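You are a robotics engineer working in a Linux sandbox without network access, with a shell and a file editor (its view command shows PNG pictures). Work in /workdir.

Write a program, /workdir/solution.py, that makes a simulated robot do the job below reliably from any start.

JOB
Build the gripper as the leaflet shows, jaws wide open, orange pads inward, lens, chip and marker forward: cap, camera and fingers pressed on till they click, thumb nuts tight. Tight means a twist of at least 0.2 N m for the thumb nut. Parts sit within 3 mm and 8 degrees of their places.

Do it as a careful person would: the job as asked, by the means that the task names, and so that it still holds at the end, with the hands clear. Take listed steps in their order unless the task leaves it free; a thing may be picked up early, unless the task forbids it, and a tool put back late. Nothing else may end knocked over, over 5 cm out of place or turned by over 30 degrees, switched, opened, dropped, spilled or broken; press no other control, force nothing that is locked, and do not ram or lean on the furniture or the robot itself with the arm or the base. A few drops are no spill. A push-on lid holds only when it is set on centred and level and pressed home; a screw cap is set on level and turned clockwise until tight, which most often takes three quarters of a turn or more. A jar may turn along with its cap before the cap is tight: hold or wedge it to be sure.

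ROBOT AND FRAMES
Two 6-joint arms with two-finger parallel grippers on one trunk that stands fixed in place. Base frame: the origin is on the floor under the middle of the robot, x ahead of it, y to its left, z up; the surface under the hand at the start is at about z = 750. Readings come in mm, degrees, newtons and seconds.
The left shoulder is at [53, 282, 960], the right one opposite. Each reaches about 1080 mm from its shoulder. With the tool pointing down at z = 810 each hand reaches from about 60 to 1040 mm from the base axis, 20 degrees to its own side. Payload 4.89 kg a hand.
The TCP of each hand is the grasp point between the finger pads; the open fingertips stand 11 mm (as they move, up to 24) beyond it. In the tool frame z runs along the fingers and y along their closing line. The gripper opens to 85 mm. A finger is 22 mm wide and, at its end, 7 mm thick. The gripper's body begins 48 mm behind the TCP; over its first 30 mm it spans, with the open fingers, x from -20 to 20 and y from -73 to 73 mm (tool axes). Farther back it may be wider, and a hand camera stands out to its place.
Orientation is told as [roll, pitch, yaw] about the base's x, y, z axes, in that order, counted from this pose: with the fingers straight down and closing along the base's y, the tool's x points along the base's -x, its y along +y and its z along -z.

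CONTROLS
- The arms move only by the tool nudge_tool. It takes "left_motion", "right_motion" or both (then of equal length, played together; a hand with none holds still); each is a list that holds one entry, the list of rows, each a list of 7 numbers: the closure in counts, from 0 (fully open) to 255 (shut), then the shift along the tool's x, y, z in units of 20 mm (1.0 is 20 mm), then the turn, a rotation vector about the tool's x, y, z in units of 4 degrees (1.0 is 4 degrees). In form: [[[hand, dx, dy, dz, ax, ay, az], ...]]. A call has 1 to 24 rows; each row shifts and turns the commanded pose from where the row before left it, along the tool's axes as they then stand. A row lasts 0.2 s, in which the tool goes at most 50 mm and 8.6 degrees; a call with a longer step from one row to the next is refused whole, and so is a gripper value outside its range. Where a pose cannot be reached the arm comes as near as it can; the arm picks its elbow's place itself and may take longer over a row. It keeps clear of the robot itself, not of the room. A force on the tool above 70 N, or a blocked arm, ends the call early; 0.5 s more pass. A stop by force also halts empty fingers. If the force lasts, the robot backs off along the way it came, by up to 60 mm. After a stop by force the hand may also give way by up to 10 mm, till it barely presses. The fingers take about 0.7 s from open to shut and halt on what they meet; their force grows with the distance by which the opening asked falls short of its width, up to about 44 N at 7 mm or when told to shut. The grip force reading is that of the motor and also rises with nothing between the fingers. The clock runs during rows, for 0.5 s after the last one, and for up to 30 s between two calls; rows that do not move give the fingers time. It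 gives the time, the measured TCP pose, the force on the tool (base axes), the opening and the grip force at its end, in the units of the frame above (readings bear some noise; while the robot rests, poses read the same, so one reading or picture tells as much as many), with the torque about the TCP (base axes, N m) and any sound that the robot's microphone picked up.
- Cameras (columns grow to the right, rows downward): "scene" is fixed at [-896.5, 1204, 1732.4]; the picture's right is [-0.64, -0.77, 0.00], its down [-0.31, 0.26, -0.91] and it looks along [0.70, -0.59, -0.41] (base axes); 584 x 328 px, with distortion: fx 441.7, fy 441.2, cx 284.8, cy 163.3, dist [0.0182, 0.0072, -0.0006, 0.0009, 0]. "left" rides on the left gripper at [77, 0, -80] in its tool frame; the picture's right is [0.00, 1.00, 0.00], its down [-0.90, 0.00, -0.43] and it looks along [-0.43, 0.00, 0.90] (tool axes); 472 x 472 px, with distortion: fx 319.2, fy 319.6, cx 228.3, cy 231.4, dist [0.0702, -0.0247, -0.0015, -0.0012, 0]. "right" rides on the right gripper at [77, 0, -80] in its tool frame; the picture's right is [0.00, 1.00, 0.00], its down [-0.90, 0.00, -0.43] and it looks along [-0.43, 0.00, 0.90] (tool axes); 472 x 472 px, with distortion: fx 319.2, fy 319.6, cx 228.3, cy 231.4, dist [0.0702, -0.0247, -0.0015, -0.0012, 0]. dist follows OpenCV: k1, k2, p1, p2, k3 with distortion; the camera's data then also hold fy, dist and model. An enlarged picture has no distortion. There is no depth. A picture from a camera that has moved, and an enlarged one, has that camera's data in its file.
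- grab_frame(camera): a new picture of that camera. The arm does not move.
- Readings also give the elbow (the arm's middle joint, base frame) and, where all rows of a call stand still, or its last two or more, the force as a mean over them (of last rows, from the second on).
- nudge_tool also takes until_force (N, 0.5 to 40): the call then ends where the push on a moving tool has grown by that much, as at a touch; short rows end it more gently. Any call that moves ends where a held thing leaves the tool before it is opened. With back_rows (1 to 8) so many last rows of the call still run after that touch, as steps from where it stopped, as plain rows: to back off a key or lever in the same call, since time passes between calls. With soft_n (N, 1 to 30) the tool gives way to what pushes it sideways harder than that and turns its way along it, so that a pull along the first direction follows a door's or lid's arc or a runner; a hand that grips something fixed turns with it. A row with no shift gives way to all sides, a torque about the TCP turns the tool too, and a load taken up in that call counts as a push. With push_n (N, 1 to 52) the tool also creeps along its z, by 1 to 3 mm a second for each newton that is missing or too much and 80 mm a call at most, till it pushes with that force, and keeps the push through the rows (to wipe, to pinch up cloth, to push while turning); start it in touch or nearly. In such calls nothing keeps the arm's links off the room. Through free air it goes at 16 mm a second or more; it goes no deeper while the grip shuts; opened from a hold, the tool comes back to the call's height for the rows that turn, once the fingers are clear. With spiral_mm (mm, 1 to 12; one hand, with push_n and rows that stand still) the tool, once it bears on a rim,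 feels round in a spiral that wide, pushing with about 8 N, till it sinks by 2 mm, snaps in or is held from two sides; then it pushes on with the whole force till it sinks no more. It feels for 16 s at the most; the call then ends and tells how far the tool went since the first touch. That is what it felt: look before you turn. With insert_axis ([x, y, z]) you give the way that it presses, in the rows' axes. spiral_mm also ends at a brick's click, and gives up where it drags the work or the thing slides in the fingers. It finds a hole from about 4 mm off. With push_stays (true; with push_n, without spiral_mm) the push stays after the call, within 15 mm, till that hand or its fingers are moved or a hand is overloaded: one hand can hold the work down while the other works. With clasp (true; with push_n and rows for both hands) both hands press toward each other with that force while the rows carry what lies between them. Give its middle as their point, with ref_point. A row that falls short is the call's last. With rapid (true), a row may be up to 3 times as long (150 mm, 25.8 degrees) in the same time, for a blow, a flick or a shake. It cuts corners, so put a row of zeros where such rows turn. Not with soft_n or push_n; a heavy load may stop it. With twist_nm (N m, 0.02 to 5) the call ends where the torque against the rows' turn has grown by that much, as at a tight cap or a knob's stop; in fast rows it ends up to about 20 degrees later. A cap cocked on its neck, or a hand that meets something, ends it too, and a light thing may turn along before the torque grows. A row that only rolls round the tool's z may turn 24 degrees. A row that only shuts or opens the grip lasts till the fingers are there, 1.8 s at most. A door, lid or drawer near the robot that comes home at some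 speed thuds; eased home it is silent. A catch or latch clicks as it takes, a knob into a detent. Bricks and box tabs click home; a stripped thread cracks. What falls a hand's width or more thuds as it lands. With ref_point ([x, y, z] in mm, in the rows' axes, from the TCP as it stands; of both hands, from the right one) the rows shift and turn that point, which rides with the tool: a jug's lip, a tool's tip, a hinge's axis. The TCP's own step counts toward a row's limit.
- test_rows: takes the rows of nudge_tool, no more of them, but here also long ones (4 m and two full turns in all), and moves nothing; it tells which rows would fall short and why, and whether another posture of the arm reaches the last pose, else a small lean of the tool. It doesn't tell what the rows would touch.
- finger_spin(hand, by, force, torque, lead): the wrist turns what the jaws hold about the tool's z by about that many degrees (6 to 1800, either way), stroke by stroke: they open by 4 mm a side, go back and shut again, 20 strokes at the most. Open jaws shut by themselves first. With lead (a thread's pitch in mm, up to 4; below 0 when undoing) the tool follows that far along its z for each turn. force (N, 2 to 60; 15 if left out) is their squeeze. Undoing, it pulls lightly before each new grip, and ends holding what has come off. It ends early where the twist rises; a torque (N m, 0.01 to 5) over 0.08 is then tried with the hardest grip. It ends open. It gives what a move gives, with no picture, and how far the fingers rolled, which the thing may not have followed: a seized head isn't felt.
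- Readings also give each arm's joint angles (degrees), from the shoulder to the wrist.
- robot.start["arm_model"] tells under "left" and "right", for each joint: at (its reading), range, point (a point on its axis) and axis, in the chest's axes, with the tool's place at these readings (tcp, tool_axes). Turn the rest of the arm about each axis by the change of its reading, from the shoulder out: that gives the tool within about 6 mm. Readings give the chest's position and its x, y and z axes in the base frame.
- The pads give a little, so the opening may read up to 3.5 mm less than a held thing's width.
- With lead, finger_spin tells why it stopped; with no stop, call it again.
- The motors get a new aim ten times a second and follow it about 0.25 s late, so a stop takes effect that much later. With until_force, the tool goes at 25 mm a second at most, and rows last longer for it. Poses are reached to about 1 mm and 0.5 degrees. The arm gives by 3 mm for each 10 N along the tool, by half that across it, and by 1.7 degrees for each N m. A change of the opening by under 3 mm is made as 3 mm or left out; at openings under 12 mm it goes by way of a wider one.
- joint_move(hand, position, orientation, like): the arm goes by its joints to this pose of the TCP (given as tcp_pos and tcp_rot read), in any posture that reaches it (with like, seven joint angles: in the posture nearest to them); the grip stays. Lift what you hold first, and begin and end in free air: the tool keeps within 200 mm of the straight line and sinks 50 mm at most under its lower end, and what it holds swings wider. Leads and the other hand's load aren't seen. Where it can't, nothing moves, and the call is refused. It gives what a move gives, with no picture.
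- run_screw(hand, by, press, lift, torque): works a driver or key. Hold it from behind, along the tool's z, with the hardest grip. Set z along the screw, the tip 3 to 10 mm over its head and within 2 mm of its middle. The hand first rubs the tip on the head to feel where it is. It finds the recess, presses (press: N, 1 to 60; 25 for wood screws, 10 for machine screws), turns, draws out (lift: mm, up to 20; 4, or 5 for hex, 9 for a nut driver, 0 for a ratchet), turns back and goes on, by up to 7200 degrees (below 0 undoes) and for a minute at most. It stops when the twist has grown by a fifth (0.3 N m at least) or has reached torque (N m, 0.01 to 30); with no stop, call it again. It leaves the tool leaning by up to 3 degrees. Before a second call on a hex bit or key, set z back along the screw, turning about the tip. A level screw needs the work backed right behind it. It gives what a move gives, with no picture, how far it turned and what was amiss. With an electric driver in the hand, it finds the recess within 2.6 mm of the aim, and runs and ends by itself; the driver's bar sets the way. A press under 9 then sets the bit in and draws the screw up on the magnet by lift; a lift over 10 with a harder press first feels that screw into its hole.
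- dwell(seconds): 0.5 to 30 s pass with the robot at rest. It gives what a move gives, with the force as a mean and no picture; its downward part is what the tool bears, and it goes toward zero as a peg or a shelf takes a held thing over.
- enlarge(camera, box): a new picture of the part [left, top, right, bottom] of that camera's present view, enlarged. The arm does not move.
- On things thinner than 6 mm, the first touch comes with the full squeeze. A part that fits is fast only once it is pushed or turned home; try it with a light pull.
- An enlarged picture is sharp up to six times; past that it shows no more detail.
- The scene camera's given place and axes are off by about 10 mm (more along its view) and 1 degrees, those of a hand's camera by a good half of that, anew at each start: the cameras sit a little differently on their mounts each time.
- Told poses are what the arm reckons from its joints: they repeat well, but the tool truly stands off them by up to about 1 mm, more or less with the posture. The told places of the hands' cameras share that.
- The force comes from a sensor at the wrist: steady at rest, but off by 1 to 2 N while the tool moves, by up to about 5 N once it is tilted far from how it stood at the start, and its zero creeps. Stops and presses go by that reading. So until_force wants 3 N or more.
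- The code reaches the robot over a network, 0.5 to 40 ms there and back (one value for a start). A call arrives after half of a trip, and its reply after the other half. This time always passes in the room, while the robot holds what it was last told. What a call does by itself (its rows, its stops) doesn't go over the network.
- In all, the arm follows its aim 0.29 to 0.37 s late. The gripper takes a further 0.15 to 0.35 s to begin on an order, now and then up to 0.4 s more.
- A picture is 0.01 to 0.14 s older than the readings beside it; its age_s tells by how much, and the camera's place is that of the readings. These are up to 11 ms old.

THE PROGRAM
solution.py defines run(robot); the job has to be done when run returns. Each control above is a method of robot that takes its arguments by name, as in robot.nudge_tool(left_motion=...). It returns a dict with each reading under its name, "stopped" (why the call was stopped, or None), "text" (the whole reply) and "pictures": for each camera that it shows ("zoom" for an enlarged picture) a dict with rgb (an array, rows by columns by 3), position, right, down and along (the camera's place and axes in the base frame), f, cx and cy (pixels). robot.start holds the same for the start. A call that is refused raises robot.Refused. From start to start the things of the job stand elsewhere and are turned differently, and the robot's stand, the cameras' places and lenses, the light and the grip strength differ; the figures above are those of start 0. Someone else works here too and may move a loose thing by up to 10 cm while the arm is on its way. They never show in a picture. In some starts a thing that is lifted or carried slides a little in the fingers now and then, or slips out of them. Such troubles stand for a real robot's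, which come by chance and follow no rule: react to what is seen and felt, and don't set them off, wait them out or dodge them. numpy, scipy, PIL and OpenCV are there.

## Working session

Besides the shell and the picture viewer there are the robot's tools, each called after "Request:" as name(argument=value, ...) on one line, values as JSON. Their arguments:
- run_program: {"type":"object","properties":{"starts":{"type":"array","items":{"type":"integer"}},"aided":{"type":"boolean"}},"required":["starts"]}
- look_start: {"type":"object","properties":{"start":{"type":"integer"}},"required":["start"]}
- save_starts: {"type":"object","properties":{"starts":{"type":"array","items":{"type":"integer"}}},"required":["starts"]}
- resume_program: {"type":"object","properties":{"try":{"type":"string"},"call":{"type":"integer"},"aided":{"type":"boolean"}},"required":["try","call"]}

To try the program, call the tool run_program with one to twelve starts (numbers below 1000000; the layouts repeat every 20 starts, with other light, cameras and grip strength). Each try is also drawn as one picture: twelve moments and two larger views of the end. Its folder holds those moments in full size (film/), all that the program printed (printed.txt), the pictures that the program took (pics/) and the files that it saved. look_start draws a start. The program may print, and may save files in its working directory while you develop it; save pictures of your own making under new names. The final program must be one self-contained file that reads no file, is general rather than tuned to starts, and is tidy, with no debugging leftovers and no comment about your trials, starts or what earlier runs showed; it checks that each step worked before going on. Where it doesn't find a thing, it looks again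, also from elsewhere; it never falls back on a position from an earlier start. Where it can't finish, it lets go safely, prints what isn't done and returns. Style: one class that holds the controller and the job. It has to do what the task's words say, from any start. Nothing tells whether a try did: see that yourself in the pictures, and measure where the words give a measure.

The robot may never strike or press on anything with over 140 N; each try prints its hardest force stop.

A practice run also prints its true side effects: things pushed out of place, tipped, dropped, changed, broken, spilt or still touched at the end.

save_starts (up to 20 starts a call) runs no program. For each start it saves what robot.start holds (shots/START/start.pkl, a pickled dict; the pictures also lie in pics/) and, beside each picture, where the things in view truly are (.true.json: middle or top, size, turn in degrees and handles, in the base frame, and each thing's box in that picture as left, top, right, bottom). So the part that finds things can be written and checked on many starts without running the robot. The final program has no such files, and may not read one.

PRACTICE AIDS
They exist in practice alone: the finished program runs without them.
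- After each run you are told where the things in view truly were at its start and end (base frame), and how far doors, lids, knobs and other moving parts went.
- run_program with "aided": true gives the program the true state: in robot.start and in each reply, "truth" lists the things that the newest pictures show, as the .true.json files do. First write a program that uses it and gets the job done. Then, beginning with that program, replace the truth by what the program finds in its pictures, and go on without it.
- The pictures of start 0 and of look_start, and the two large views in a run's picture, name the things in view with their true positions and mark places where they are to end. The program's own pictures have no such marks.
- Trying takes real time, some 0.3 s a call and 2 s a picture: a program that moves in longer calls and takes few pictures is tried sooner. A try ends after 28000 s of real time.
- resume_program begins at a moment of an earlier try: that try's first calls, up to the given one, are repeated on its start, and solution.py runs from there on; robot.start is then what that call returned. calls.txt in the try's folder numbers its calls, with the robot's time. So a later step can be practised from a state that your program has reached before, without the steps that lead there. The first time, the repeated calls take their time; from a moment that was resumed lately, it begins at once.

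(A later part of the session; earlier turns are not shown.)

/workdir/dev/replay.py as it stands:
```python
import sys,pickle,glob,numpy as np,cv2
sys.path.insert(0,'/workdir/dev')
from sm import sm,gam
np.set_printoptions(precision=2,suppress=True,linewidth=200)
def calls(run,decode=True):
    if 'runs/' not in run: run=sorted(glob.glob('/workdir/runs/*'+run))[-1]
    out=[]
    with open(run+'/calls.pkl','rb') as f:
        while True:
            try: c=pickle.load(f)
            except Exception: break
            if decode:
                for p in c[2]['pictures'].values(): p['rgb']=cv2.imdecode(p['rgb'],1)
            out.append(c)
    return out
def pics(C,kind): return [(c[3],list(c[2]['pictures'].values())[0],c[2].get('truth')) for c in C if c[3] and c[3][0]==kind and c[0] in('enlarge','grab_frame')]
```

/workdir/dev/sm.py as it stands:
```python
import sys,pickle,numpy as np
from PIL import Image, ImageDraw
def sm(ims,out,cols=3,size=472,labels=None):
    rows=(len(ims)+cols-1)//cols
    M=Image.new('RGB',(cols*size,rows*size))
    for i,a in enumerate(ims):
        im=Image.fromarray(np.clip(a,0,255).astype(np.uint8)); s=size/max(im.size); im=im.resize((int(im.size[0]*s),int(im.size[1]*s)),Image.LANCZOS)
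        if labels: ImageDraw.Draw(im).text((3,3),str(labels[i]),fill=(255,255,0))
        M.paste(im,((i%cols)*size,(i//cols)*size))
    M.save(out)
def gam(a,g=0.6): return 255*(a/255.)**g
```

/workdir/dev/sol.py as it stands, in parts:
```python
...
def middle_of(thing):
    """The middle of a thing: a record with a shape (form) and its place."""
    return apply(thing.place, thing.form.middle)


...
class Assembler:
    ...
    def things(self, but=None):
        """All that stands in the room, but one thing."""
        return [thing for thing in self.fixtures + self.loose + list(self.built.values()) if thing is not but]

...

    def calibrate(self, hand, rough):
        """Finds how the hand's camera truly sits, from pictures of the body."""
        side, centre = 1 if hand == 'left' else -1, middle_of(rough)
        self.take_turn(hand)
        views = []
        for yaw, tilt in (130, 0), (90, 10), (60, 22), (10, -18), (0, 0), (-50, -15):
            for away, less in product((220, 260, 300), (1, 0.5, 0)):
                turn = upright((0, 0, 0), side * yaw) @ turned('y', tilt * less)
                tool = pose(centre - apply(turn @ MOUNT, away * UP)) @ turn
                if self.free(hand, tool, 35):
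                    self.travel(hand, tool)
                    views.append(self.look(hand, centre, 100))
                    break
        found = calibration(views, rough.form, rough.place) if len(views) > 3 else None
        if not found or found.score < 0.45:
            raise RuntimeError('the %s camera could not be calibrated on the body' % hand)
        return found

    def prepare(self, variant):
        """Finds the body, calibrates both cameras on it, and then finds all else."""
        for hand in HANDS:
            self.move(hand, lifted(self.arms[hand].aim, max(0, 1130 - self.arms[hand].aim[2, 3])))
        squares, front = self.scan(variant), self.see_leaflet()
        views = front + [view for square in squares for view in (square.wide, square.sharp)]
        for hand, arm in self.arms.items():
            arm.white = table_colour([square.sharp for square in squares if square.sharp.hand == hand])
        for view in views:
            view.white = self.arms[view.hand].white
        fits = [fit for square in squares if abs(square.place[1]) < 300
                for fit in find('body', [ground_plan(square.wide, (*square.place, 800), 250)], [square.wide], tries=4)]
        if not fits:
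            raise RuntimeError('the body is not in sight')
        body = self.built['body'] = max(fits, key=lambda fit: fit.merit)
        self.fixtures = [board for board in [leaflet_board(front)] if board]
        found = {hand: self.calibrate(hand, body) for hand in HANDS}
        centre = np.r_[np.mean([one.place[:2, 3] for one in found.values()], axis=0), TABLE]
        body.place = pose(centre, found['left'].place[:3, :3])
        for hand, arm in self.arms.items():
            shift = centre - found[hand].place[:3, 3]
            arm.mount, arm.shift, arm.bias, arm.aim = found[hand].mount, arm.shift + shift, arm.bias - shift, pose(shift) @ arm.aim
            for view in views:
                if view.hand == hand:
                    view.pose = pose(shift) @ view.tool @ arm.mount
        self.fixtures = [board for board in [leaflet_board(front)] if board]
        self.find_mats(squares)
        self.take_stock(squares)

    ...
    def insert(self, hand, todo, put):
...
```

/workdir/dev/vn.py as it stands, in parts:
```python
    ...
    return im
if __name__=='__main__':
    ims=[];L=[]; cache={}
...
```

```bash
cd /workdir && cat src/c_vision.py src/c_vision2.py
```

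```text
# ------------------------------------------------------------------ pictures

MOUNT = pose((77, 0, -80), np.array([[0, 1, 0], [-0.9026, 0, -0.4305], [-0.4305, 0, 0.9026]]).T)


def picture(data, mount=MOUNT, shift=(0, 0, 0), white=None):
    """A hand camera's picture without distortion.

    mount is the camera's true pose on the hand, shift the error of the arm's told place
    and white the table's colour in this camera.
    """
    rgb, f, centre = data['rgb'], data['f'], np.array([data['cx'], data['cy']])
    if 'dist' in data:
        lens, ideal = (np.array([[f, 0, centre[0]], [0, fy, centre[1]], [0, 0, 1]]) for fy in (data['fy'], f))
        maps = cv2.initUndistortRectifyMap(lens, np.array(data['dist']), None, ideal, rgb.shape[1::-1], cv2.CV_32F)
        rgb = cv2.remap(rgb, *maps, cv2.INTER_CUBIC, borderMode=cv2.BORDER_REPLICATE)
    u, _, vt = np.linalg.svd(np.array([data['right'], data['down'], data['along']]).T)
    tool = pose(np.add(data['position'], shift), u @ vt) @ inverse(MOUNT)
    return Record(rgb=rgb, f=f, centre=centre, size=np.array(rgb.shape[1::-1]), tool=tool, pose=tool @ mount, hiders=[],
                  white=white, soft=cv2.GaussianBlur(rgb, (0, 0), 1.0),
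                  tone=cv2.GaussianBlur(np.log(rgb.astype(np.float32) + 30), (0, 0), 0.8))


def project(view, points):
    local = (points - view.pose[:3, 3]) @ view.pose[:3, :3]
    return view.centre + view.f * local[..., :2] / np.maximum(local[..., 2:], 1)


def on_level(view, pixels, z):
    """The points at a height that lie behind the pixels."""
    flat = (np.asarray(pixels, float) - view.centre) / view.f
    rays = np.concatenate([flat, np.ones_like(flat[..., :1])], axis=-1) @ view.pose[:3, :3].T
    return view.pose[:3, 3] + rays * (z - view.pose[2, 3]) / rays[..., 2:]


def shows(view, pixels, margin=3):
    return np.all((pixels >= margin) & (pixels <= view.size - 1 - margin), axis=-1)


def sample(image, pixels):
    pixels = pixels.astype(np.float32)
    return cv2.remap(image, pixels[..., 0], pixels[..., 1], cv2.INTER_LINEAR, borderMode=cv2.BORDER_REPLICATE)


def in_sight(view, points, hiders):
    """Which points are in the picture and behind none of the hiders."""
    eye, keep = view.pose[:3, 3], shows(view, project(view, points))
    ray = unit(eye - points)
    for other in list(hiders) + view.hiders:
        towards = middle_of(other) - points
        near = keep & (np.linalg.norm(towards - ray * dot(towards, ray).clip(0)[:, None], axis=1) < other.form.radius)
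        if near.any():
            back = inverse(other.place)
            keep[near] = ~hides(other.form, apply(back, points[near] + 0.5 * ray[near]), apply(back, eye))
    return keep


def edge_steps(view, form, place, reach, hiders, limit):
    """A shape's edges in a picture, each with the steps in tone within reach (mm) of it."""
    points, across, blur = edges_from(form, apply(inverse(place), view.pose[:3, 3]), limit)
    keep = in_sight(view, apply(place, points), hiders)
    if keep.sum() < 8:
        return None
    points, world = points[keep], apply(place, points[keep])
    pixels = project(view, world)
    normals = unit(project(view, world + 0.1 * across[keep] @ place[:3, :3].T) - pixels)
    scale = view.f / apply(inverse(view.pose), world)[:, 2]
    half = int(np.ceil(max(reach * np.median(scale), 2))) + 2
    along = np.arange(-half, half + 1)
    line = pixels[:, None] + along[None, :, None] * normals[:, None]
    profile = sum(sample(view.tone, line + k * normals[:, None, ::-1] * [1, -1]) for k in (-1.3, 0, 1.3)) / 3
    slope = np.linalg.norm(profile[:, 2:] - profile[:, :-2], axis=2) / 2
    before, here, after = slope[:, :-2], slope[:, 1:-1], slope[:, 2:]
    peaks = np.where((here > before) & (here >= after) & shows(view, line[:, 2:-2], 1), here, 0)
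    best = np.argsort(-peaks, axis=1)[:, :4]
    fraction = 0.5 * (before - after) / np.minimum(before - 2 * here + after, -1e-9)
    strength = np.take_along_axis(peaks, best, 1)
    return Record(view=view, points=points, pixels=pixels, normals=normals, scale=scale, strength=strength,
                  steps=along[2:-2][best] + np.take_along_axis(fraction, best, 1).clip(-0.5, 0.5),
                  clear=strength ** 2 / (strength ** 2 + 0.025 ** 2), blur=np.hypot(0.5 / scale, blur[keep]),
                  ways=np.c_[normals, -dot(normals, pixels - view.centre) / view.f] @ view.pose[:3, :3].T)


def matches(edges, world, width):
    """Misfits (mm) of the edge points, moved to world, to their likeliest steps, and how good these are."""
    moved = dot(project(edges.view, world) - edges.pixels, edges.normals)
    misfit = (edges.steps - moved[:, None]) / edges.scale[:, None]
    fitness = edges.clear * np.exp(-0.5 * misfit ** 2 / (width ** 2 + edges.blur[:, None] ** 2))
    best = np.arange(len(misfit)), (fitness * edges.strength ** 0.3).argmax(1)
    return misfit[best], fitness[best]


def slid(view, form, place, reach):
    """The place, shifted by up to reach (mm), where a shape's edges lie best on those of a picture."""
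    edges = edge_steps(view, form, place, 0, (), 600)
    if edges is None:
        return place
    across, along = np.linspace(-reach, reach, 31), np.linspace(-reach, reach, 9)
    shifts = np.array(list(product(across, across, along))) @ view.pose[:3, :3].T
    pixels = project(view, apply(place, edges.points) + shifts[:, None])
    tone = cv2.GaussianBlur(view.tone.mean(2), (0, 0), 1.0)
    slope = sum(sample(cv2.Sobel(tone, cv2.CV_32F, 1 - k, k) / 8, pixels) * edges.normals[:, k] for k in (0, 1))
    return pose(shifts[np.sum(shows(view, pixels) * slope ** 2 / (slope ** 2 + 0.015 ** 2), axis=1).argmax()]) @ place


def refine(views, form, place, widths, hiders=(), trust=(30, 30), play=0.2, limit=400, frame=np.eye(4)):
    """Fits a shape's edges to pictures, in rounds that allow the given misfits (mm).

    trust is how far the first place may be off (mm and degrees, or six such along the
    axes of frame), play how far each camera's place may be. The score runs from 0 to 1.
    """
    spread = np.repeat(trust, 6 // len(trust)) * np.repeat([1, np.pi / 180], 3)
    axes = np.kron(np.eye(2), frame[:3, :3])
    prior = np.diag(np.full(6 + 3 * len(views), play ** -2.0))
    prior[:6, :6] = axes @ np.diag(spread ** -2.0) @ axes.T
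    first, shifts, found = place, np.zeros((len(views), 3)), []
    for width in widths:
        found = [(i, edge_steps(view, form, place, 2 * width + 0.7, hiders, limit)) for i, view in enumerate(views)]
        found = [(i, edges) for i, edges in found if edges]
        for _ in range(3):
            middle = apply(place, form.middle)
            normal, pull = prior.copy(), -prior @ np.r_[change(first, place, form.middle), shifts.ravel()]
            for i, edges in found:
                world = apply(place, edges.points)
                misfit, fitness = matches(edges, world + shifts[i], width)
                weight = 25 / len(world) * fitness / (width ** 2 + edges.blur ** 2)
                slopes = np.c_[edges.ways, np.cross(world - middle, edges.ways), edges.ways]
                index = np.r_[0:6, 6 + 3 * i:9 + 3 * i]
                normal[np.ix_(index, index)] += slopes.T @ (slopes * weight[:, None])
                pull[index] += slopes.T @ (weight * misfit)
            step = np.linalg.solve(normal, pull)
            place, shifts = nudged(place, step[:6], middle), shifts + step[6:].reshape(-1, 3)
    fitness = [matches(edges, apply(place, edges.points) + shifts[i], 0.25)[1] for i, edges in found]
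    return Record(place=place, score=np.concatenate(fitness).mean() if fitness else 0.0)


def hand_eye(views, fits, place):
    """The camera's pose on the hand, and the pose of a thing that it was fitted to from several sides."""
    seen = [inverse(view.pose) @ fit.place for view, fit in zip(views, fits)]
    weights = np.repeat([1 / 0.4, 1 / np.radians(0.08)], 3)

    def misfits(x):
        mount, thing = nudged(MOUNT, x[:6]), nudged(place, x[6:])
        return np.concatenate([weights * change(thing, view.tool @ mount @ one, 50 * UP) for view, one in zip(views, seen)])

    best = least_squares(misfits, np.zeros(12), x_scale=np.tile(1 / weights, 2), loss='soft_l1').x
    return nudged(MOUNT, best[:6]), nudged(place, best[6:])


def calibration(views, form, rough):
    """Calibrates a camera on pictures of the body, whose front and back the rough place may confuse."""
    turned_fits = [[refine([view], form, slid(view, form, rough @ half, 30), (3, 2, 1, 0.5, 0.3), play=0.001, limit=800)
                    for view in views] for half in HALVES]
    fits = max(turned_fits, key=lambda fits: sum(fit.score for fit in fits))
    good = sorted(range(len(views)), key=lambda k: -fits[k].score)[:max(3, sum(fit.score > 0.5 for fit in fits))]
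    mount, place = hand_eye([views[k] for k in good], [fits[k] for k in good], fits[good[0]].place)
    for widths in (3, 1.5, 0.8, 0.4), (0.8, 0.4, 0.2, 0.15):
        for view in views:
            view.pose = view.tool @ mount
        fits = [refine([view], form, place, widths, play=0.001, limit=1500) for view in views]
        mount, place = hand_eye(views, fits, place)
    return Record(mount=mount, place=place, score=min(refine([view], form, place, (0.2,), trust=(0.3, 0.1)).score for view in views))


# ------------------------------------------------------------------ finding things

TABLE = 750.0
CELL = 0.75

# A colour: log(R / G) and log(B / G) against the table, how far these vary, and the range of log brightness.
PALETTE = {
    'red': (0.79, -0.02, 0.22, 0.15, -2.0, -0.1), 'orange': (0.58, -0.68, 0.18, 0.2, -2.0, -0.1),
    'gold': (0.1, -0.58, 0.12, 0.2, -1.8, 0.6), 'yellow': (0.14, -0.82, 0.1, 0.3, -2.1, 0.4),
    'green': (-0.48, -0.22, 0.25, 0.13, -2.5, 0.1), 'blue': (-0.4, 0.53, 0.16, 0.15, -2.0, 0.0),
    'black': (-0.06, 0.07, 0.1, 0.1, -4.0, -1.05), 'grey': (-0.07, 0.09, 0.045, 0.045, -1.8, -0.2),
    'steel': (-0.06, 0.055, 0.06, 0.05, -1.2, 0.6), 'beige': (-0.01, -0.07, 0.045, 0.04, -1.3, 0.3),
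    'white': (-0.02, 0.0, 0.06, 0.06, -1.1, 0.4), 'mat': (-0.13, 0.1, 0.04, 0.05, -1.05, -0.4),
    'print': (-0.01, 0.0, 0.06, 0.06, -3.0, 0.2)}


def table_colour(views):
    """The log colour of the table, which makes up most of what is bright in the pictures."""
    logs = np.log(np.vstack([cv2.blur(view.rgb, (5, 5))[::6, ::6].reshape(-1, 3) for view in views]) + 8.0)
    return np.median(logs[logs.mean(1) > np.percentile(logs.mean(1), 85) - 0.15], axis=0)


def likeness(rgb, white, colour):
    """How well pixels agree with a colour of the palette, from 0 to 1. A burnt-out channel may be brighter than it reads."""
    red, blue, red_spread, blue_spread, darkest, lightest = PALETTE[colour]
    levels = np.log(rgb + np.float32(8)) - np.float32(white + (red, 0, blue))
    burnt = (np.minimum(rgb, rgb[..., 1:2]) > 236) & (rgb[..., 2:] < 236)
    r, g, b = np.moveaxis(np.where(burnt, levels.max(-1, keepdims=True), levels), -1, 0)
    light = (np.log(rgb + np.float32(8)) - np.float32(white)).mean(-1)
    return np.exp(-0.5 * (((r - g) / red_spread) ** 2 + ((b - g) / blue_spread) ** 2
                          + ((light - light.clip(darkest, lightest)) / 0.12) ** 2))


def face_score(views, form, place, hiders=()):
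    """How well the pictures show a shape's faces at a place: in their colours and free of other edges."""
    alike, plain = [np.zeros(1)], [np.ones(3)]
    for view in views:
        eye = apply(inverse(place), view.pose[:3, 3])
        points, colours = faces_from(form, eye, 300)
        keep = in_sight(view, apply(place, points), hiders)
        if keep.any():
            pixels, colours = project(view, apply(place, points[keep])), colours[keep]
            rgb = sample(view.soft, pixels[None])[0]
            alike += [likeness(rgb[colours == colour], view.white, colour) for colour in set(colours)]
            scale = view.f / np.linalg.norm(eye - form.middle)
            apart = cKDTree(project(view, apply(place, edges_from(form, eye, 1500)[0]))).query(pixels)[0]
            around = sample(view.tone, pixels[:, None] + ring(1.0, 4))[(apart > 1.8 + 0.9 * scale) & (colours != 'print')]
            plain.append(1 / (1 + (np.linalg.norm(around[:, :2] - around[:, 2:], axis=(1, 2)) / 0.14) ** 4))
    return np.sqrt(np.concatenate(alike).mean() * max(0.2, np.concatenate(plain).mean()))


def ground_plan(view, middle, half):
    """A picture laid out on a level square, as maps of its edges, by direction, and of its colours."""
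    axis = np.arange(-half, half, CELL)
    x, y = np.meshgrid(middle[0] + axis, middle[1] + axis)
    pixels = project(view, np.stack([x, y, np.full_like(x, middle[2])], axis=-1))
    shown = shows(view, pixels)
    tone = cv2.GaussianBlur(sample(view.tone, pixels), (0, 0), 0.7)
    along_x, along_y = (cv2.Sobel(tone, cv2.CV_32F, *order) / 8 for order in ((1, 0), (0, 1)))
    cosine, sine = dot(along_x, along_x) - dot(along_y, along_y), 2 * dot(along_x, along_y)
    power = np.hypot(cosine, sine)
    maps = {k: shown * (cosine * np.cos(k * np.pi / 4) + sine * np.sin(k * np.pi / 4)).clip(0) ** 2 / (power ** 2 + 0.04 ** 4)
            for k in range(8)}
    rgb = sample(view.soft, pixels)
    maps.update({colour: shown * likeness(rgb, view.white, colour) for colour in PALETTE})
    return Record(view=view, corner=np.array([x[0, 0], y[0, 0], middle[2]]), stacks={},
                  maps={key: np.uint8(255 * layer) for key, layer in maps.items()})


@lru_cache(None)
def templates(name):
    """For each way of lying: the part's edges and colours as seen from above, in all turns."""
    part, out = kind(name), []
    form = part.form
    stride = int(np.clip(round(form.radius / 10), 2, 6))
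    for up in part.rests:
        lying = aligning(up, UP)
        eye = form.middle + 300 * up
        (edge, across, _), (face, colours) = edges_from(form, eye, 4000), faces_from(form, eye, 1000)
        centre = np.r_[apply(lying, face).mean(0)[:2], apply(lying, form.corners)[:, 2].min()]
        lying = pose(-centre) @ lying
        key = 'orange' if 'orange' in colours else colours[np.linalg.norm(apply(lying, face)[:, :2], axis=1).argmin()]
        some_edges, some_faces = thinned(np.arange(len(edge)), 64), thinned(np.arange(len(face)), 32)
        period = 360 / sum(angle(same[:3, :3] @ up, up) < 1 for same in part.symmetries)
        count = int(np.ceil(np.radians(period) * form.radius / (1.2 * stride * CELL)))
        poses = [turned('z', period * k / count) @ lying for k in range(count)]
        points = np.array([apply(turn, np.vstack([edge[some_edges], face[some_faces]])) for turn in poses])
        ways = np.array([across[some_edges] @ turn[:3, :3].T for turn in poses])
        layers = np.c_[np.round(np.arctan2(ways[..., 1], ways[..., 0]) * 8 / np.pi).astype(int) % 8,
                       np.tile([8 + list(PALETTE).index(colour) for colour in colours[some_faces]], (count, 1))]
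        out.append(Record(poses=poses, points=points, layers=layers, edges=len(some_edges), key=key, stride=stride))
    return out


def guesses(plan, name, within=np.inf, count=5):
    """Likely places of a kind of part in a ground plan, no farther than so much from its middle, with scores."""
    out, margin = [], 40
    for template in templates(name):
        stride, step = template.stride, template.stride * CELL
        if stride not in plan.stacks:
            spread = np.ones((stride + 1 | 1,) * 2, np.uint8)
            layers = [layer if key in PALETTE else cv2.dilate(layer, spread) for key, layer in plan.maps.items()]
            plan.stacks[stride] = np.pad(np.array(layers)[:, ::stride, ::stride], [(0, 0)] + [(margin, margin)] * 2)
        stack = plan.stacks[stride]
        size = stack.shape[1]
        near = np.ones((int(14 / step) | 1,) * 2, np.uint8)
        cells = np.argwhere(cv2.dilate(stack[list(plan.maps).index(template.key)], near) > 130)[:, ::-1]
        cells = cells[np.linalg.norm(cells - size / 2, axis=1) * step < within]
        if not len(cells):
            continue
        eye, heights = plan.view.pose[:3, 3], template.points[0, :, 2] + TABLE + 4
        spots = plan.corner[:2] + (cells - margin) * step
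        growth = (eye[2] - plan.corner[2]) / (eye[2] - heights)
        parallax = np.round((spots - eye[:2])[:, None] * (growth[:, None] - 1) / step).astype(np.int32)
        starts = ((cells[:, None] + parallax) @ [1, size]).astype(np.int32)
        offsets = np.round(template.points[..., :2] * growth[:, None] / step).astype(int) @ [1, size] + template.layers * size ** 2
        scores = np.zeros((len(offsets), len(cells)))
        for k, offset in enumerate(offsets.astype(np.int32)):
            n = template.edges
            colour = stack.take(starts[:, n:] + offset[n:], mode='clip').mean(1) / 255
            fair = np.flatnonzero(colour > 0.3)
            scores[k, fair] = np.sqrt(colour[fair]) * stack.take(starts[fair, :n] + offset[:n], mode='clip').mean(1) / 255
        for _ in range(count):
            k, best = np.unravel_index(scores.argmax(), scores.shape)
            if scores[k, best] > 0.2:
                out.append((scores[k, best], pose((*spots[best], TABLE + 4)) @ template.poses[k]))
            alike = np.linalg.norm(template.points[..., :2] - template.points[k, :, :2], axis=2).mean(1) < 0.25 * kind(name).form.radius
            scores[np.ix_(alike, np.linalg.norm(spots - spots[best], axis=1) < 6)] = 0
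    return sorted(out, key=lambda guess: -guess[0])



def appraised(views, name, place, widths, hiders=(), mats=None, **options):
    """A part fitted to pictures, with a merit that counts its edges and faces and, given the mats, how it rests."""
    form = kind(name).form
    fit = refine(views, form, place, widths, hiders, **options)
    merit = fit.score * face_score(views, form, fit.place, hiders)
    if mats is not None:
        merit *= 1 if len(views) > 1 or kind(name).fixed else 0.5
        least, most = (height_over_floor(apply(fit.place, form.edges.point), mats, grown) for grown in (3, -3))
        merit /= 1 + (np.clip(0, least, most) / 8) ** 2
        merit *= 1 - 0.15 * (np.argmin(angle(kind(name).rests, fit.place[2, :3])) >= kind(name).usual)
    return Record(name=name, form=form, place=fit.place, merit=merit)


def overlap(a, b):
    """The share of the smaller thing that lies on the other, seen from above."""
    if np.linalg.norm((middle_of(a) - middle_of(b))[:2]) > a.form.radius + b.form.radius:
        return 0.0
    hulls = [cv2.convexHull(np.float32(apply(thing.place, thing.form.corners)[:, :2])) for thing in (a, b)]
    return cv2.intersectConvexConvex(*hulls)[0] / min(map(cv2.contourArea, hulls))


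def nearest(name, place, wanted):
    """Of the poses in which a part looks the same, the one that is nearest to a wanted one."""
    best = max((place @ same for same in kind(name).symmetries), key=lambda other: np.sum(other[:3, :3] * wanted[:3, :3]))
    if kind(name).round:
        best[:3, :3] = aligning(wanted[:3, 2], best[:3, 2])[:3, :3] @ wanted[:3, :3]
    return best


def mismatch(name, place, wanted):
    return gap(nearest(name, place, wanted), wanted, kind(name).form.middle)


def height_over_floor(points, mats, grown=0):
    """How far the lowest of the points lies above the table or the mat under it."""
    floor = np.full(len(points), TABLE)
    for mat in mats:
        floor[np.abs(apply(inverse(mat.place), points)[:, :2]).max(1) < 120 + grown] += 8
    return (points[:, 2] - floor).min()


def rested(form, place, mats):
    return lifted(place, -height_over_floor(apply(place, form.edges.point), mats))


def sharpest(views, point):
    """The three views, each from another place, that show a point best."""
    best = []
    for view in sorted(views, key=lambda view: np.linalg.norm(view.pose[:3, 3] - point) / view.f):
        if shows(view, project(view, point), 12) and all(gap(view.pose, other.pose)[0] > 10 for other in best):
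            best.append(view)
    return best[:3]


def find(name, plans, views, mats=(), within=np.inf, tries=6, hiders=(), taken=(), wanted=0):
    """The best fits of a kind of part to the views, from guesses in the ground plans that lie on nothing taken.

    The search goes on beyond so many tries while fewer good fits than wanted have turned up.
    """
    form, fits, good, tried = kind(name).form, [], [], []
    trust = (10, 10, 0.5, 0.1, 0.1, 10) if kind(name).fixed else (6, 15)
    for _, place in sorted((guess for plan in plans for guess in guesses(plan, name, within)), key=lambda guess: -guess[0]):
        if len(tried) >= (tries if len(good) >= wanted else 70):
            break
        guess = Record(form=form, place=rested(form, place, mats))
        if (any(overlap(guess, other) > 0.6 for other in list(taken) + good * (len(tried) >= tries))
                or any(np.all(np.less(mismatch(name, guess.place, other), (5, 20))) for other in tried)):
            continue
        tried.append(guess.place)
        fit = appraised(sharpest(views, middle_of(guess)), name, guess.place, (2.5, 1.5, 1, 0.6, 0.4), hiders, mats,
                        trust=trust, play=0.4, limit=250)
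        fits.append(fit)
        if fit.merit > 0.4 and all(overlap(fit, other) < 0.4 for other in good):
            good.append(fit)
    return sorted(fits, key=lambda fit: -fit.merit)


def shared_points(a, b):
    """The points above the table that two pictures share, from their features."""
    finder = cv2.SIFT_create()
    (keys_a, looks_a), (keys_b, looks_b) = (finder.detectAndCompute(view.rgb, None) for view in (a, b))
    if min(len(keys_a), len(keys_b)) < 2:
        return np.zeros((0, 3))
    pairs = [best for best, second in cv2.BFMatcher().knnMatch(looks_a, looks_b, k=2) if best.distance < 0.8 * second.distance]
    eye_a, eye_b = a.pose[:3, 3], b.pose[:3, 3]
    ray_a = unit(on_level(a, np.reshape([keys_a[pair.queryIdx].pt for pair in pairs], (-1, 2)), TABLE) - eye_a)
    ray_b = unit(on_level(b, np.reshape([keys_b[pair.trainIdx].pt for pair in pairs], (-1, 2)), TABLE) - eye_b)
    normal = np.cross(ray_a, ray_b)
    met = eye_a + ray_a * (dot(np.cross(eye_b - eye_a, ray_b), normal) / (dot(normal, normal) + 1e-9))[:, None]
    return met[(np.abs(unit(normal) @ (eye_b - eye_a)) < 3) & (np.abs(met[:, 2] - TABLE - 200) < 180)]


def leaflet_board(views):
    """The leaning board with the leaflet, as an obstacle, or None."""
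    points = np.vstack([shared_points(a, b) for a, b in zip(views, views[1:])])
    if len(points) < 30:
        return None
    a, b, c = points[np.random.default_rng(0).integers(len(points), size=(3, 500))]
    normals = unit(np.cross(b - a, c - a))
    on_plane = (np.abs(points @ normals.T - dot(normals, a)) < 4) & (np.abs(normals[:, 0]) > 0.5)
    points = points[on_plane[:, on_plane.sum(0).argmax()]]
    if len(points) < 30:
        return None
    middle = points.mean(0)
    back = np.linalg.svd(points - middle)[2][2]
    back *= np.sign(back[0])
    side = unit(np.cross(UP, back))
    place = pose(middle, np.c_[back, side, np.cross(back, side)])
    local = np.sort(apply(inverse(place), points), axis=0)
    form = shape([box(0, 120, local[1, 1] - 40, local[-2, 1] + 40, (TABLE - 5 - middle[2]) / place[2, 2], local[-2, 2] + 40)], spacing=40)
    return Record(name='leaflet', form=form, place=place)
```

```bash
cd /workdir && cat > dev/rerun.py <<'E'
"""python3 dev/rerun.py RUN_START : replays the recorded replies through the current dev/sol.py prepare()"""
import sys,resource,time
sys.path.insert(0,'/workdir/dev')
from replay import *
import sol
from sol import *
class Fake:
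    class Refused(Exception): pass
    def __init__(s,C,n=0): s.C=C; s.n=n; s.start=s.dec(C[n][2]); s.clock=0
    def dec(s,r):
        r=dict(r); r['pictures']={k:{**p,'rgb':cv2.imdecode(p['rgb'],1)} for k,p in r['pictures'].items()}; return r
    def __getattr__(s,name):
        def f(**kw):
            s.n+=1
            if s.n>=len(s.C): raise EOFError
            assert s.C[s.n][0]==name,(s.n,name,s.C[s.n][0])
            return s.dec(s.C[s.n][2])
        return f
Assembler.note=lambda s,*a,**k: print(s.robot.n,*a)
def rss(): return resource.getrusage(resource.RUSAGE_SELF).ru_maxrss//1024
if __name__=='__main__':
    C=calls(sys.argv[1].replace('_','_start'),False); print(rss())
    A=Assembler(Fake(C))
    for name in 'find_mats','take_stock','calibrate','scan':
        def wrap(f,name):
            def g(*a,**k):
                r=f(*a,**k); print(name,rss(),time.process_time()); return r
            return g
        setattr(A,name,wrap(getattr(A,name),name))
    A.prepare(0)
    for t in A.things(): print(t.name,round(getattr(t,'merit',0),2),middle_of(t).round())
E
python3 dev/rerun.py 016_209; dmesg 2>/dev/null | tail -5; cat /sys/fs/cgroup/memory.events 2>/dev/null
```

```text
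103
scan 199 0.907714098
calibrate 679 14.493600584
calibrate 681 24.704259249
find_mats 681 29.70139906
take_stock 681 52.867364576
leaflet 0 [998. -35. 866.]
mat 0.58 [702. 240. 753.]
mat 0.56 [ 699. -322.  753.]
stand 0.53 [ 786. -260.  765.]
rails 0 [ 729. -391.  764.]
rails 0 [ 790. -391.  763.]
cover 0.71 [ 811. -275.  763.]
cover 0.7 [ 673. -298.  764.]
rack 0.59 [703. 293. 774.]
finger 0.59 [ 626. -418.  769.]
rack 0.54 [675. 185. 775.]
finger 0.57 [ 575. -265.  770.]
camera 0.53 [ 810. -454.  759.]
cap 0.76 [586. 174. 765.]
tip 0.6 [ 584. -216.  775.]
nut 0.67 [782. 213. 766.]
tip 0.59 [ 742. -328.  774.]
nut 0.64 [746. 131. 766.]
motor 0.46 [799. 268. 782.]
pinion 0.51 [590. 248. 764.]
roller 0.58 [633. 236. 765.]
roller 0.52 [598. 352. 763.]
card 0.32 [ 788. -391.  784.]
tile 0.26 [ 729. -391.  785.]
body 0.4 [667. -31. 789.]
```

```bash
cd /workdir && f(){ grep -v "^@\|STOP" runs/016_start$1/log.txt | sed -n "$2" | cut -c1-200; }; echo 200; head -26 runs/016_start200/log.txt | grep -i "stand\|camera\|mat"; f 200 '/===== camera/,+12p'; echo 202; head -27 runs/016_start202/log.txt | grep -i "roller\|mat\|leaf"; f 202 '/===== rear roller/,+10p'; echo 203;  f 203 '/===== left finger/,+10p'; echo 204; f 204 '/===== front rack/,+30p'
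```

```text
200
   mat 0.61 [644. 196. 753.] 0.04 
   mat 0.49 [ 649. -391.  754.] 0.02 
   stand 0.49 [ 738. -330.  766.] 1.83 
   camera 0.59 [ 777. -330.  764.] 75.97 
===== camera 527 854.6 cpu 87
534/863 inspect camera [0.57 0.46 0.39 0.58] [0.31 0.45 0.29] [ 794.95 -291.37  755.82] 74.87 floor -0.13 #91
534/863 plan right None cost 1.16 1.26 0.05 tilt 7.79 7.50 w 12 18 
536/868 pregrasp 0.74 [ 0.28 0.41 -0.02 -0.16 0.25 -0.11] #92
540/874   grip 12.00 12 24.80 [-0.60 0.70 -0.30] 
543/878   load 0.62 [-0.03 -0.27 0.21 0.05 -0.05 -0.25] #93
546/882   put [ 0.14 0.  -2.33 -0.01 0.15 -0.12] stopped in row 6 (right hand): the force on the tool changed by as much as was asked; the commanded pose now lies on the row's line, as far along as th
555/892 inspect camera [0.70 0.56 0.41 0.49] [0.39 0.56 0.37] [ 628.6  -316.26  764.28] 81.90 floor -0.11 #94
555/892 plan right camera in its stand cost 0.00 1.25 0.80 tilt 44.40 35.70 w 34 45 
557/895 pregrasp 0.69 [-0.27 0.31 -0.05 -0.2  0.16 -0.11] #95
561/900   grip 34.00 34 23.50 [-0.30 -1.80 -0.80] 
565/907   base 0.00 [ 0. 0. 0. -0. 0. 0.] #96
565/907 TROUBLE the stand is not where it was 
202
   leaflet 0.00 [958.  38. 866.] 29.70 [120. 246. 179.]
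   mat 0.70 [ 650. -341.  754.] 0.00 
   mat 0.63 [651. 241. 753.] 0.02 
   roller 0.74 [641. 272. 764.] 0.54 
   roller 0.34 [513. 291. 755.] 8.89 
===== rear roller 170 265.8 cpu 69
177/274 inspect roller [0.24 0.19 0.25 0.22] [] [514.87 287.48 753.  ] 21.00 floor 0.18 #16
185/288 inspect roller [0.22 0.20 0.17 0.20] [] [ 740.34 -283.01  764.04] 93.11 floor -2.51 #17
192/295 inspect roller [0.21 0.16 0.14 0.14] [] [ 540.75 -261.08  766.96] 94.54 floor 0.18 #18
199/302 inspect roller [0.19 0.16 0.13 0.10] [] [ 536.9  -276.2   757.51] 4.84 floor -1.14 #19
207/314 inspect roller [0.27 0.23 0.18 0.15] [] [541.5  320.75 766.04] 93.91 floor -0.62 #20
214/321 inspect roller [0.14 0.15 0.17 0.12] [] [534.83 336.48 756.05] 6.11 floor -2.40 #21
254/378 inspect roller [0.27 0.28 0.23 0.16] [] [ 541.47 -258.67  766.3 ] 94.40 floor -0.51 #22
262/391 inspect roller [0.27 0.27 0.26 0.16] [] [528.9  311.54 766.62] 86.03 floor 0.86 #23
269/397 inspect roller [0.17 0.15 0.14 0.13] [] [540.3  314.01 767.02] 89.09 floor 1.14 #24
276/405 inspect roller [0.21 0.17 0.22 0.18] [] [743.14 620.27 754.84] 1.85 floor 4.59 #25
203
===== left finger 556 912.2 cpu 77
563/921 inspect finger [0.80 0.63 0.28 0.80] [] [ 435.33 -363.69  771.15] 101.63 floor -0.06 #93
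563/921 plan right None cost 4.11 1.63 2.26 tilt 42.51 60.00 w 8 19 
564/924 TROUBLE the hand was stopped on its way 
571/930 inspect finger [0.74 0.74 0.30 0.74] [] [ 435.24 -363.79  771.51] 101.66 floor 0.27 #94
571/930 plan right None cost 4.11 1.36 2.26 tilt 42.55 60.00 w 8 19 
572/932 TROUBLE the hand was stopped on its way 
579/938 inspect finger [0.75 0.31 0.28 0.75] [] [ 435.3  -363.76  771.4 ] 101.60 floor 0.22 #95
579/938 plan right None cost 4.11 1.38 2.26 tilt 42.50 60.00 w 8 19 
580/941 TROUBLE the hand was stopped on its way 
587/947 inspect finger [0.75 0.29 0.28 0.75] [] [ 435.33 -363.65  771.28] 101.62 floor 0.08 #96
204
===== front rack 179 275.5 cpu 56
186/284 inspect rack [0.60 0.38 0.39 0.60] [0.38 0.39] [695.79 219.5  758.57] 1.00 floor 0.41 #29
186/284 plan left front rack cost 0.16 0.31 0.43 tilt 0.00 0.06 w 12 23 
188/289 pregrasp 0.66 [ 0.11 0.65 -0.  -0.  0.1  0.1 ] #30
192/295   grip 12.00 12 22.60 [-0.80 -0.10 0.90] 
196/302   base 0.72 [-0.  0.2 -0.53 0.03 -0.  -0.04] #31
196/302   load 0.62 [-0.37 -0.11 0.32 0.  0.56 -0.19] #32
196/302   correct [-0.79 0.96 0.82 -0.44 -0.28 -0.07] 
198/305   down 0.50 False [-0.90 0.30 4.80] 
200/308 TROUBLE there is no room to look from near 
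207/316 inspect rack [0.60 0.39 0.38 0.60] [0.40 0.38] [696.06  97.93 758.44] 1.28 floor 0.23 #33
207/316 plan left None cost 0.00 0.24 0.00 tilt 0.00 0.00 w 12 23 
209/320 pregrasp 0.65 [-0.13 0.01 0.  -0.1  0.12 -0.09] #34
213/326   grip 12.00 12 22.20 [-0.20 -0.50 1.00] 
216/332   load 0.58 [-0.21 0.14 -0.36 0.13 -0.07 0.17] #35
219/336   put [ 0.38 -0.15 -1.  -0.03 0.13 -0.27] stopped in row 5 (left hand): the force on the tool changed by as much as was asked; the commanded pose now lies on the row's line, as far along as th
228/345 inspect rack [0.63 0.40 0.39 0.63] [0.40 0.39] [668.45 201.76 758.66] 0.43 floor 0.53 #36
228/345 plan left None cost 0.00 0.00 0.00 tilt 0.00 0.00 w 12 23 
230/348 pregrasp 0.65 [-0.07 -0.23 0.  -0.02 -0.03 0. ] #37
234/354   grip 12.00 12 24.30 [-0.70 0.00 0.90] 
237/357   load 0.57 [ 0.66 -0.17 -0.02 0.14 0.22 -0.03] #38
240/361   put [-0.02 0.18 -1.16 -0.04 0.12 -0.17] stopped in row 6 (left hand): the force on the tool changed by as much as was asked; the commanded pose now lies on the row's line, as far along as th
249/371 inspect rack [0.63 0.40 0.39 0.63] [0.40 0.39] [668.33 202.24 758.65] 0.36 floor 0.47 #39
249/371 plan left None cost 0.00 0.00 0.00 tilt 0.00 0.00 w 12 23 
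251/374 pregrasp 0.65 [-0.42 -0.25 -0.01 -0.02 0.03 0.01] #40
255/381   grip 12.00 12 22.90 [-0.70 0.10 0.70] 
258/384   load 0.54 [ 0.13 0.03 -0.03 0.1  0.24 0.09] #41
261/388   put [-0.17 -0.38 -1.51 -0.1  0.14 -0.29] stopped in row 5 (left hand): the force on the tool changed by as much as was asked; the commanded pose now lies on the row's line, as far along as t
270/397 inspect rack [0.64 0.39 0.39 0.64] [0.39 0.39] [667.89 201.22 758.76] 0.38 floor 0.63 #42
270/397 plan left None cost 0.00 0.00 0.00 tilt 0.00 0.00 w 12 23 
272/401 pregrasp 0.66 [-0.15 0.17 -0.  0.  0.01 0.01] #43
```

```bash
cd /workdir && f(){ grep -v "^@\|STOP" runs/016_start$1/log.txt | sed -n "$2" | cut -c1-220; }; echo 208; f 208 '/===== rear roller/,+40p'; for k in 200 201 203 205 206; do echo "## $k"; grep "tighten" runs/016_start$k/log.txt | grep stopped | sed 's/stopped in row.*measured one//' | cut -c1-200; done; for k in 201 205 206; do echo "## $k";  grep "TROUBLE\|DROP" runs/016_start$k/log.txt; done
```

```text
208
===== rear roller 122 198.2 cpu 47
129/206 inspect roller [0.25 0.22 0.21 0.21] [] [470.97 285.86 750.13] 3.70 floor -0.38 #13
136/213 inspect roller [0.21 0.16 0.14 0.13] [] [469.51 290.58 755.41] 46.55 floor -0.30 #14
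143/219 inspect roller [0.18 0.16 0.15 0.12] [] [490.8  275.38 767.17] 105.25 floor -1.44 #15
150/226 inspect roller [0.14 0.17 0.16 0.15] [] [491.32 279.82 764.33] 93.49 floor -2.16 #16
158/238 inspect roller [0.26 0.25 0.20 0.19] [] [ 491.54 -326.48  767.03] 94.35 floor 0.24 #17
165/245 inspect roller [0.16 0.17 0.15 0.11] [] [ 476.95 -283.97  763.57] 59.37 floor -1.21 #18
203/296 inspect roller [0.44 0.28 0.24 0.25] [] [462.85 284.59 758.44] 91.27 floor 0.28 #19
203/296 plan left None cost 3.61 1.29 1.27 tilt 43.73 45.00 w 15.80 26.80 
204/304 TROUBLE the hand was stopped on its way 
211/310 inspect roller [0.44 0.23 0.20 0.44] [] [475.4  285.32 758.02] 90.10 floor 0.10 #20
211/310 plan left None cost 0.16 1.18 0.01 tilt 0.00 0.00 w 15.80 26.80 
213/324 pregrasp 0.60 [-0.23 0.18 0.01 0.  0.05 -0.04] #21
217/330   grip 16.00 15.80 19.90 [0.30 0.90 1.50] 
220/334   load 0.45 [-0.51 -0.05 -0.03 0.06 0.94 0.19] #22
223/338   put [ 0.03 -0.14 -2.18 0.11 -0.01 0.1 ] stopped in row 6 (left hand): the force on the tool changed by as much as was asked; the commanded pose now lies on the row's line, as far along as the tool got [1.20 0.9
232/348 inspect roller [0.41 0.41 0.18 0.49] [] [636.93 157.56 766.64] 90.67 floor 0.60 #23
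232/348 plan left None cost 3.61 2.54 1.27 tilt 45.00 45.00 w 15.80 26.80 
235/360 pregrasp 0.62 [ 0.01 0.15 0.  0.06 0.12 -0.07] #24
239/366   grip 8.00 15.80 0.40 [1.20 -0.70 1.00] 
241/369 TROUBLE the fingers missed the roller 
248/377 inspect roller [0.42 0.42 0.21 0.13] [] [644.03 158.43 765.69] 90.90 floor -0.39 #25
248/377 plan left None cost 0.16 0.01 0.01 tilt 0.90 0.00 w 15.80 26.80 
250/390 pregrasp 0.47 [-0.18 0.02 0.01 -0.  0.07 0.15] #26
254/396   grip 16.00 15.80 23.10 [0.00 0.40 1.20] 
257/399   load 0.32 [ 0.02 0.01 -0.04 0.04 1.7  0.06] #27
260/403   put [-0.48 0.55 -2.2 -0.05 -0.19 -0.07] stopped in row 5 (left hand): the force on the tool changed by as much as was asked; the commanded pose now lies on the row's line, as far along as the tool got [-0.20 -0
269/413 inspect roller [0.40 0.39 0.19 0.47] [] [696.2  247.15 766.61] 90.58 floor 0.59 #28
269/413 plan left None cost 3.61 8.11 1.27 tilt 45.00 45.00 w 15.80 26.80 
271/421 pregrasp 0.59 [-1.35 0.31 -0.02 0.01 0.06 -0.01] #29
275/427   grip 8.00 15.80 0.10 [1.20 -1.40 0.00] 
277/430 TROUBLE the fingers missed the roller 
284/437 inspect roller [0.42 0.30 0.21 0.13] [] [691.82 247.85 766.51] 89.77 floor 0.61 #30
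284/437 plan left None cost 3.61 8.16 1.27 tilt 45.00 45.00 w 15.80 26.80 
286/445 pregrasp 0.61 [-1.82 0.08 -0.03 0.02 0.07 -0.17] #31
290/452   grip 7.60 15.80 0.00 [1.70 -1.20 0.30] 
292/454 TROUBLE the fingers missed the roller 
299/462 inspect roller [0.41 0.41 0.21 0.12] [] [711.59 244.44 766.85] 91.45 floor 0.65 #32
299/462 plan left None cost 3.61 7.42 1.27 tilt 45.00 45.00 w 15.80 26.80 
301/470 pregrasp 0.57 [-1.82 0.09 -0.05 0.01 0.22 0.12] #33
305/476   grip 6.90 15.80 0.10 [1.40 -1.50 0.10] 
## 200
380/598   tighten 9.66 [-0.19  0.53 -4.69]  -0.01 [0.00 0.04 -0.20] [0.80 -0.30 -0.70] 29.70 None 
464/768   tighten 70.03 [-1.11 -1.62 -5.35]  -0.01 [0.02 -0.06 -0.17] [0.30 -0.10 1.50] 29.60 None 
## 201
372/601   tighten 20.52 [ 0.36 -0.14 -5.11]  0.00 [-0.04 -0.02 -0.24] [0.20 0.30 0.00] 25.70 None 
435/734   tighten 23.82 [ 0.37 -0.32 -5.03]  0.02 [0.00 0.00 -0.24] [0.50 0.20 0.00] 26.00 None 
## 203
378/618   tighten 20.87 [ 0.12 -0.02 -4.6 ]  -0.03 [-0.09 0.03 -0.26] [0.00 0.80 0.40] 26.70 None 
441/755   tighten 27.78 [ 0.13 -0.29 -4.55]  -0.02 [-0.15 -0.08 -0.20] [-0.20 1.10 0.20] 26.70 None 
## 205
451/741   tighten 92.84 [-1.12 -0.51 -4.99]  0.03 [-0.17 -0.07 -0.18] [-1.10 1.00 0.70] 28.70 None 
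514/871   tighten 40.95 [ 0.64 -0.42 -4.8 ]  0.04 [-0.10 -0.29 -0.27] [-1.70 1.00 3.00] 27.20 None 
## 206
376/604   tighten 16.36 [ 0.33 -0.14 -4.62]  0.02 [-0.03 0.05 -0.22] [-0.10 0.10 -0.40] 44.00 None 
438/740   tighten 72.16 [ 0.17  0.08 -4.84]  0.01 [-0.26 -0.11 -0.22] [0.50 1.00 1.30] 43.50 None 
## 201
551/936 TROUBLE the stand is not where it was 
577/976 TROUBLE the stand is not where it was 
603/1017 TROUBLE the stand is not where it was 
679/1145 TROUBLE the finger was stopped or lost on its way 
681/1148 DROPPED finger [ 436.77 -154.35  842.14] 
## 205
137/216 TROUBLE the fingers missed the roller 
538/906 TROUBLE the hand was stopped on its way 
540/910 DROPPED tile [ 620.47 -349.64  960.31] 
## 206
509/840 TROUBLE the hand was stopped on its way 
577/947 TROUBLE the hand was stopped on its way 
579/950 DROPPED finger [ 526.51 -315.72  883.42] 
```

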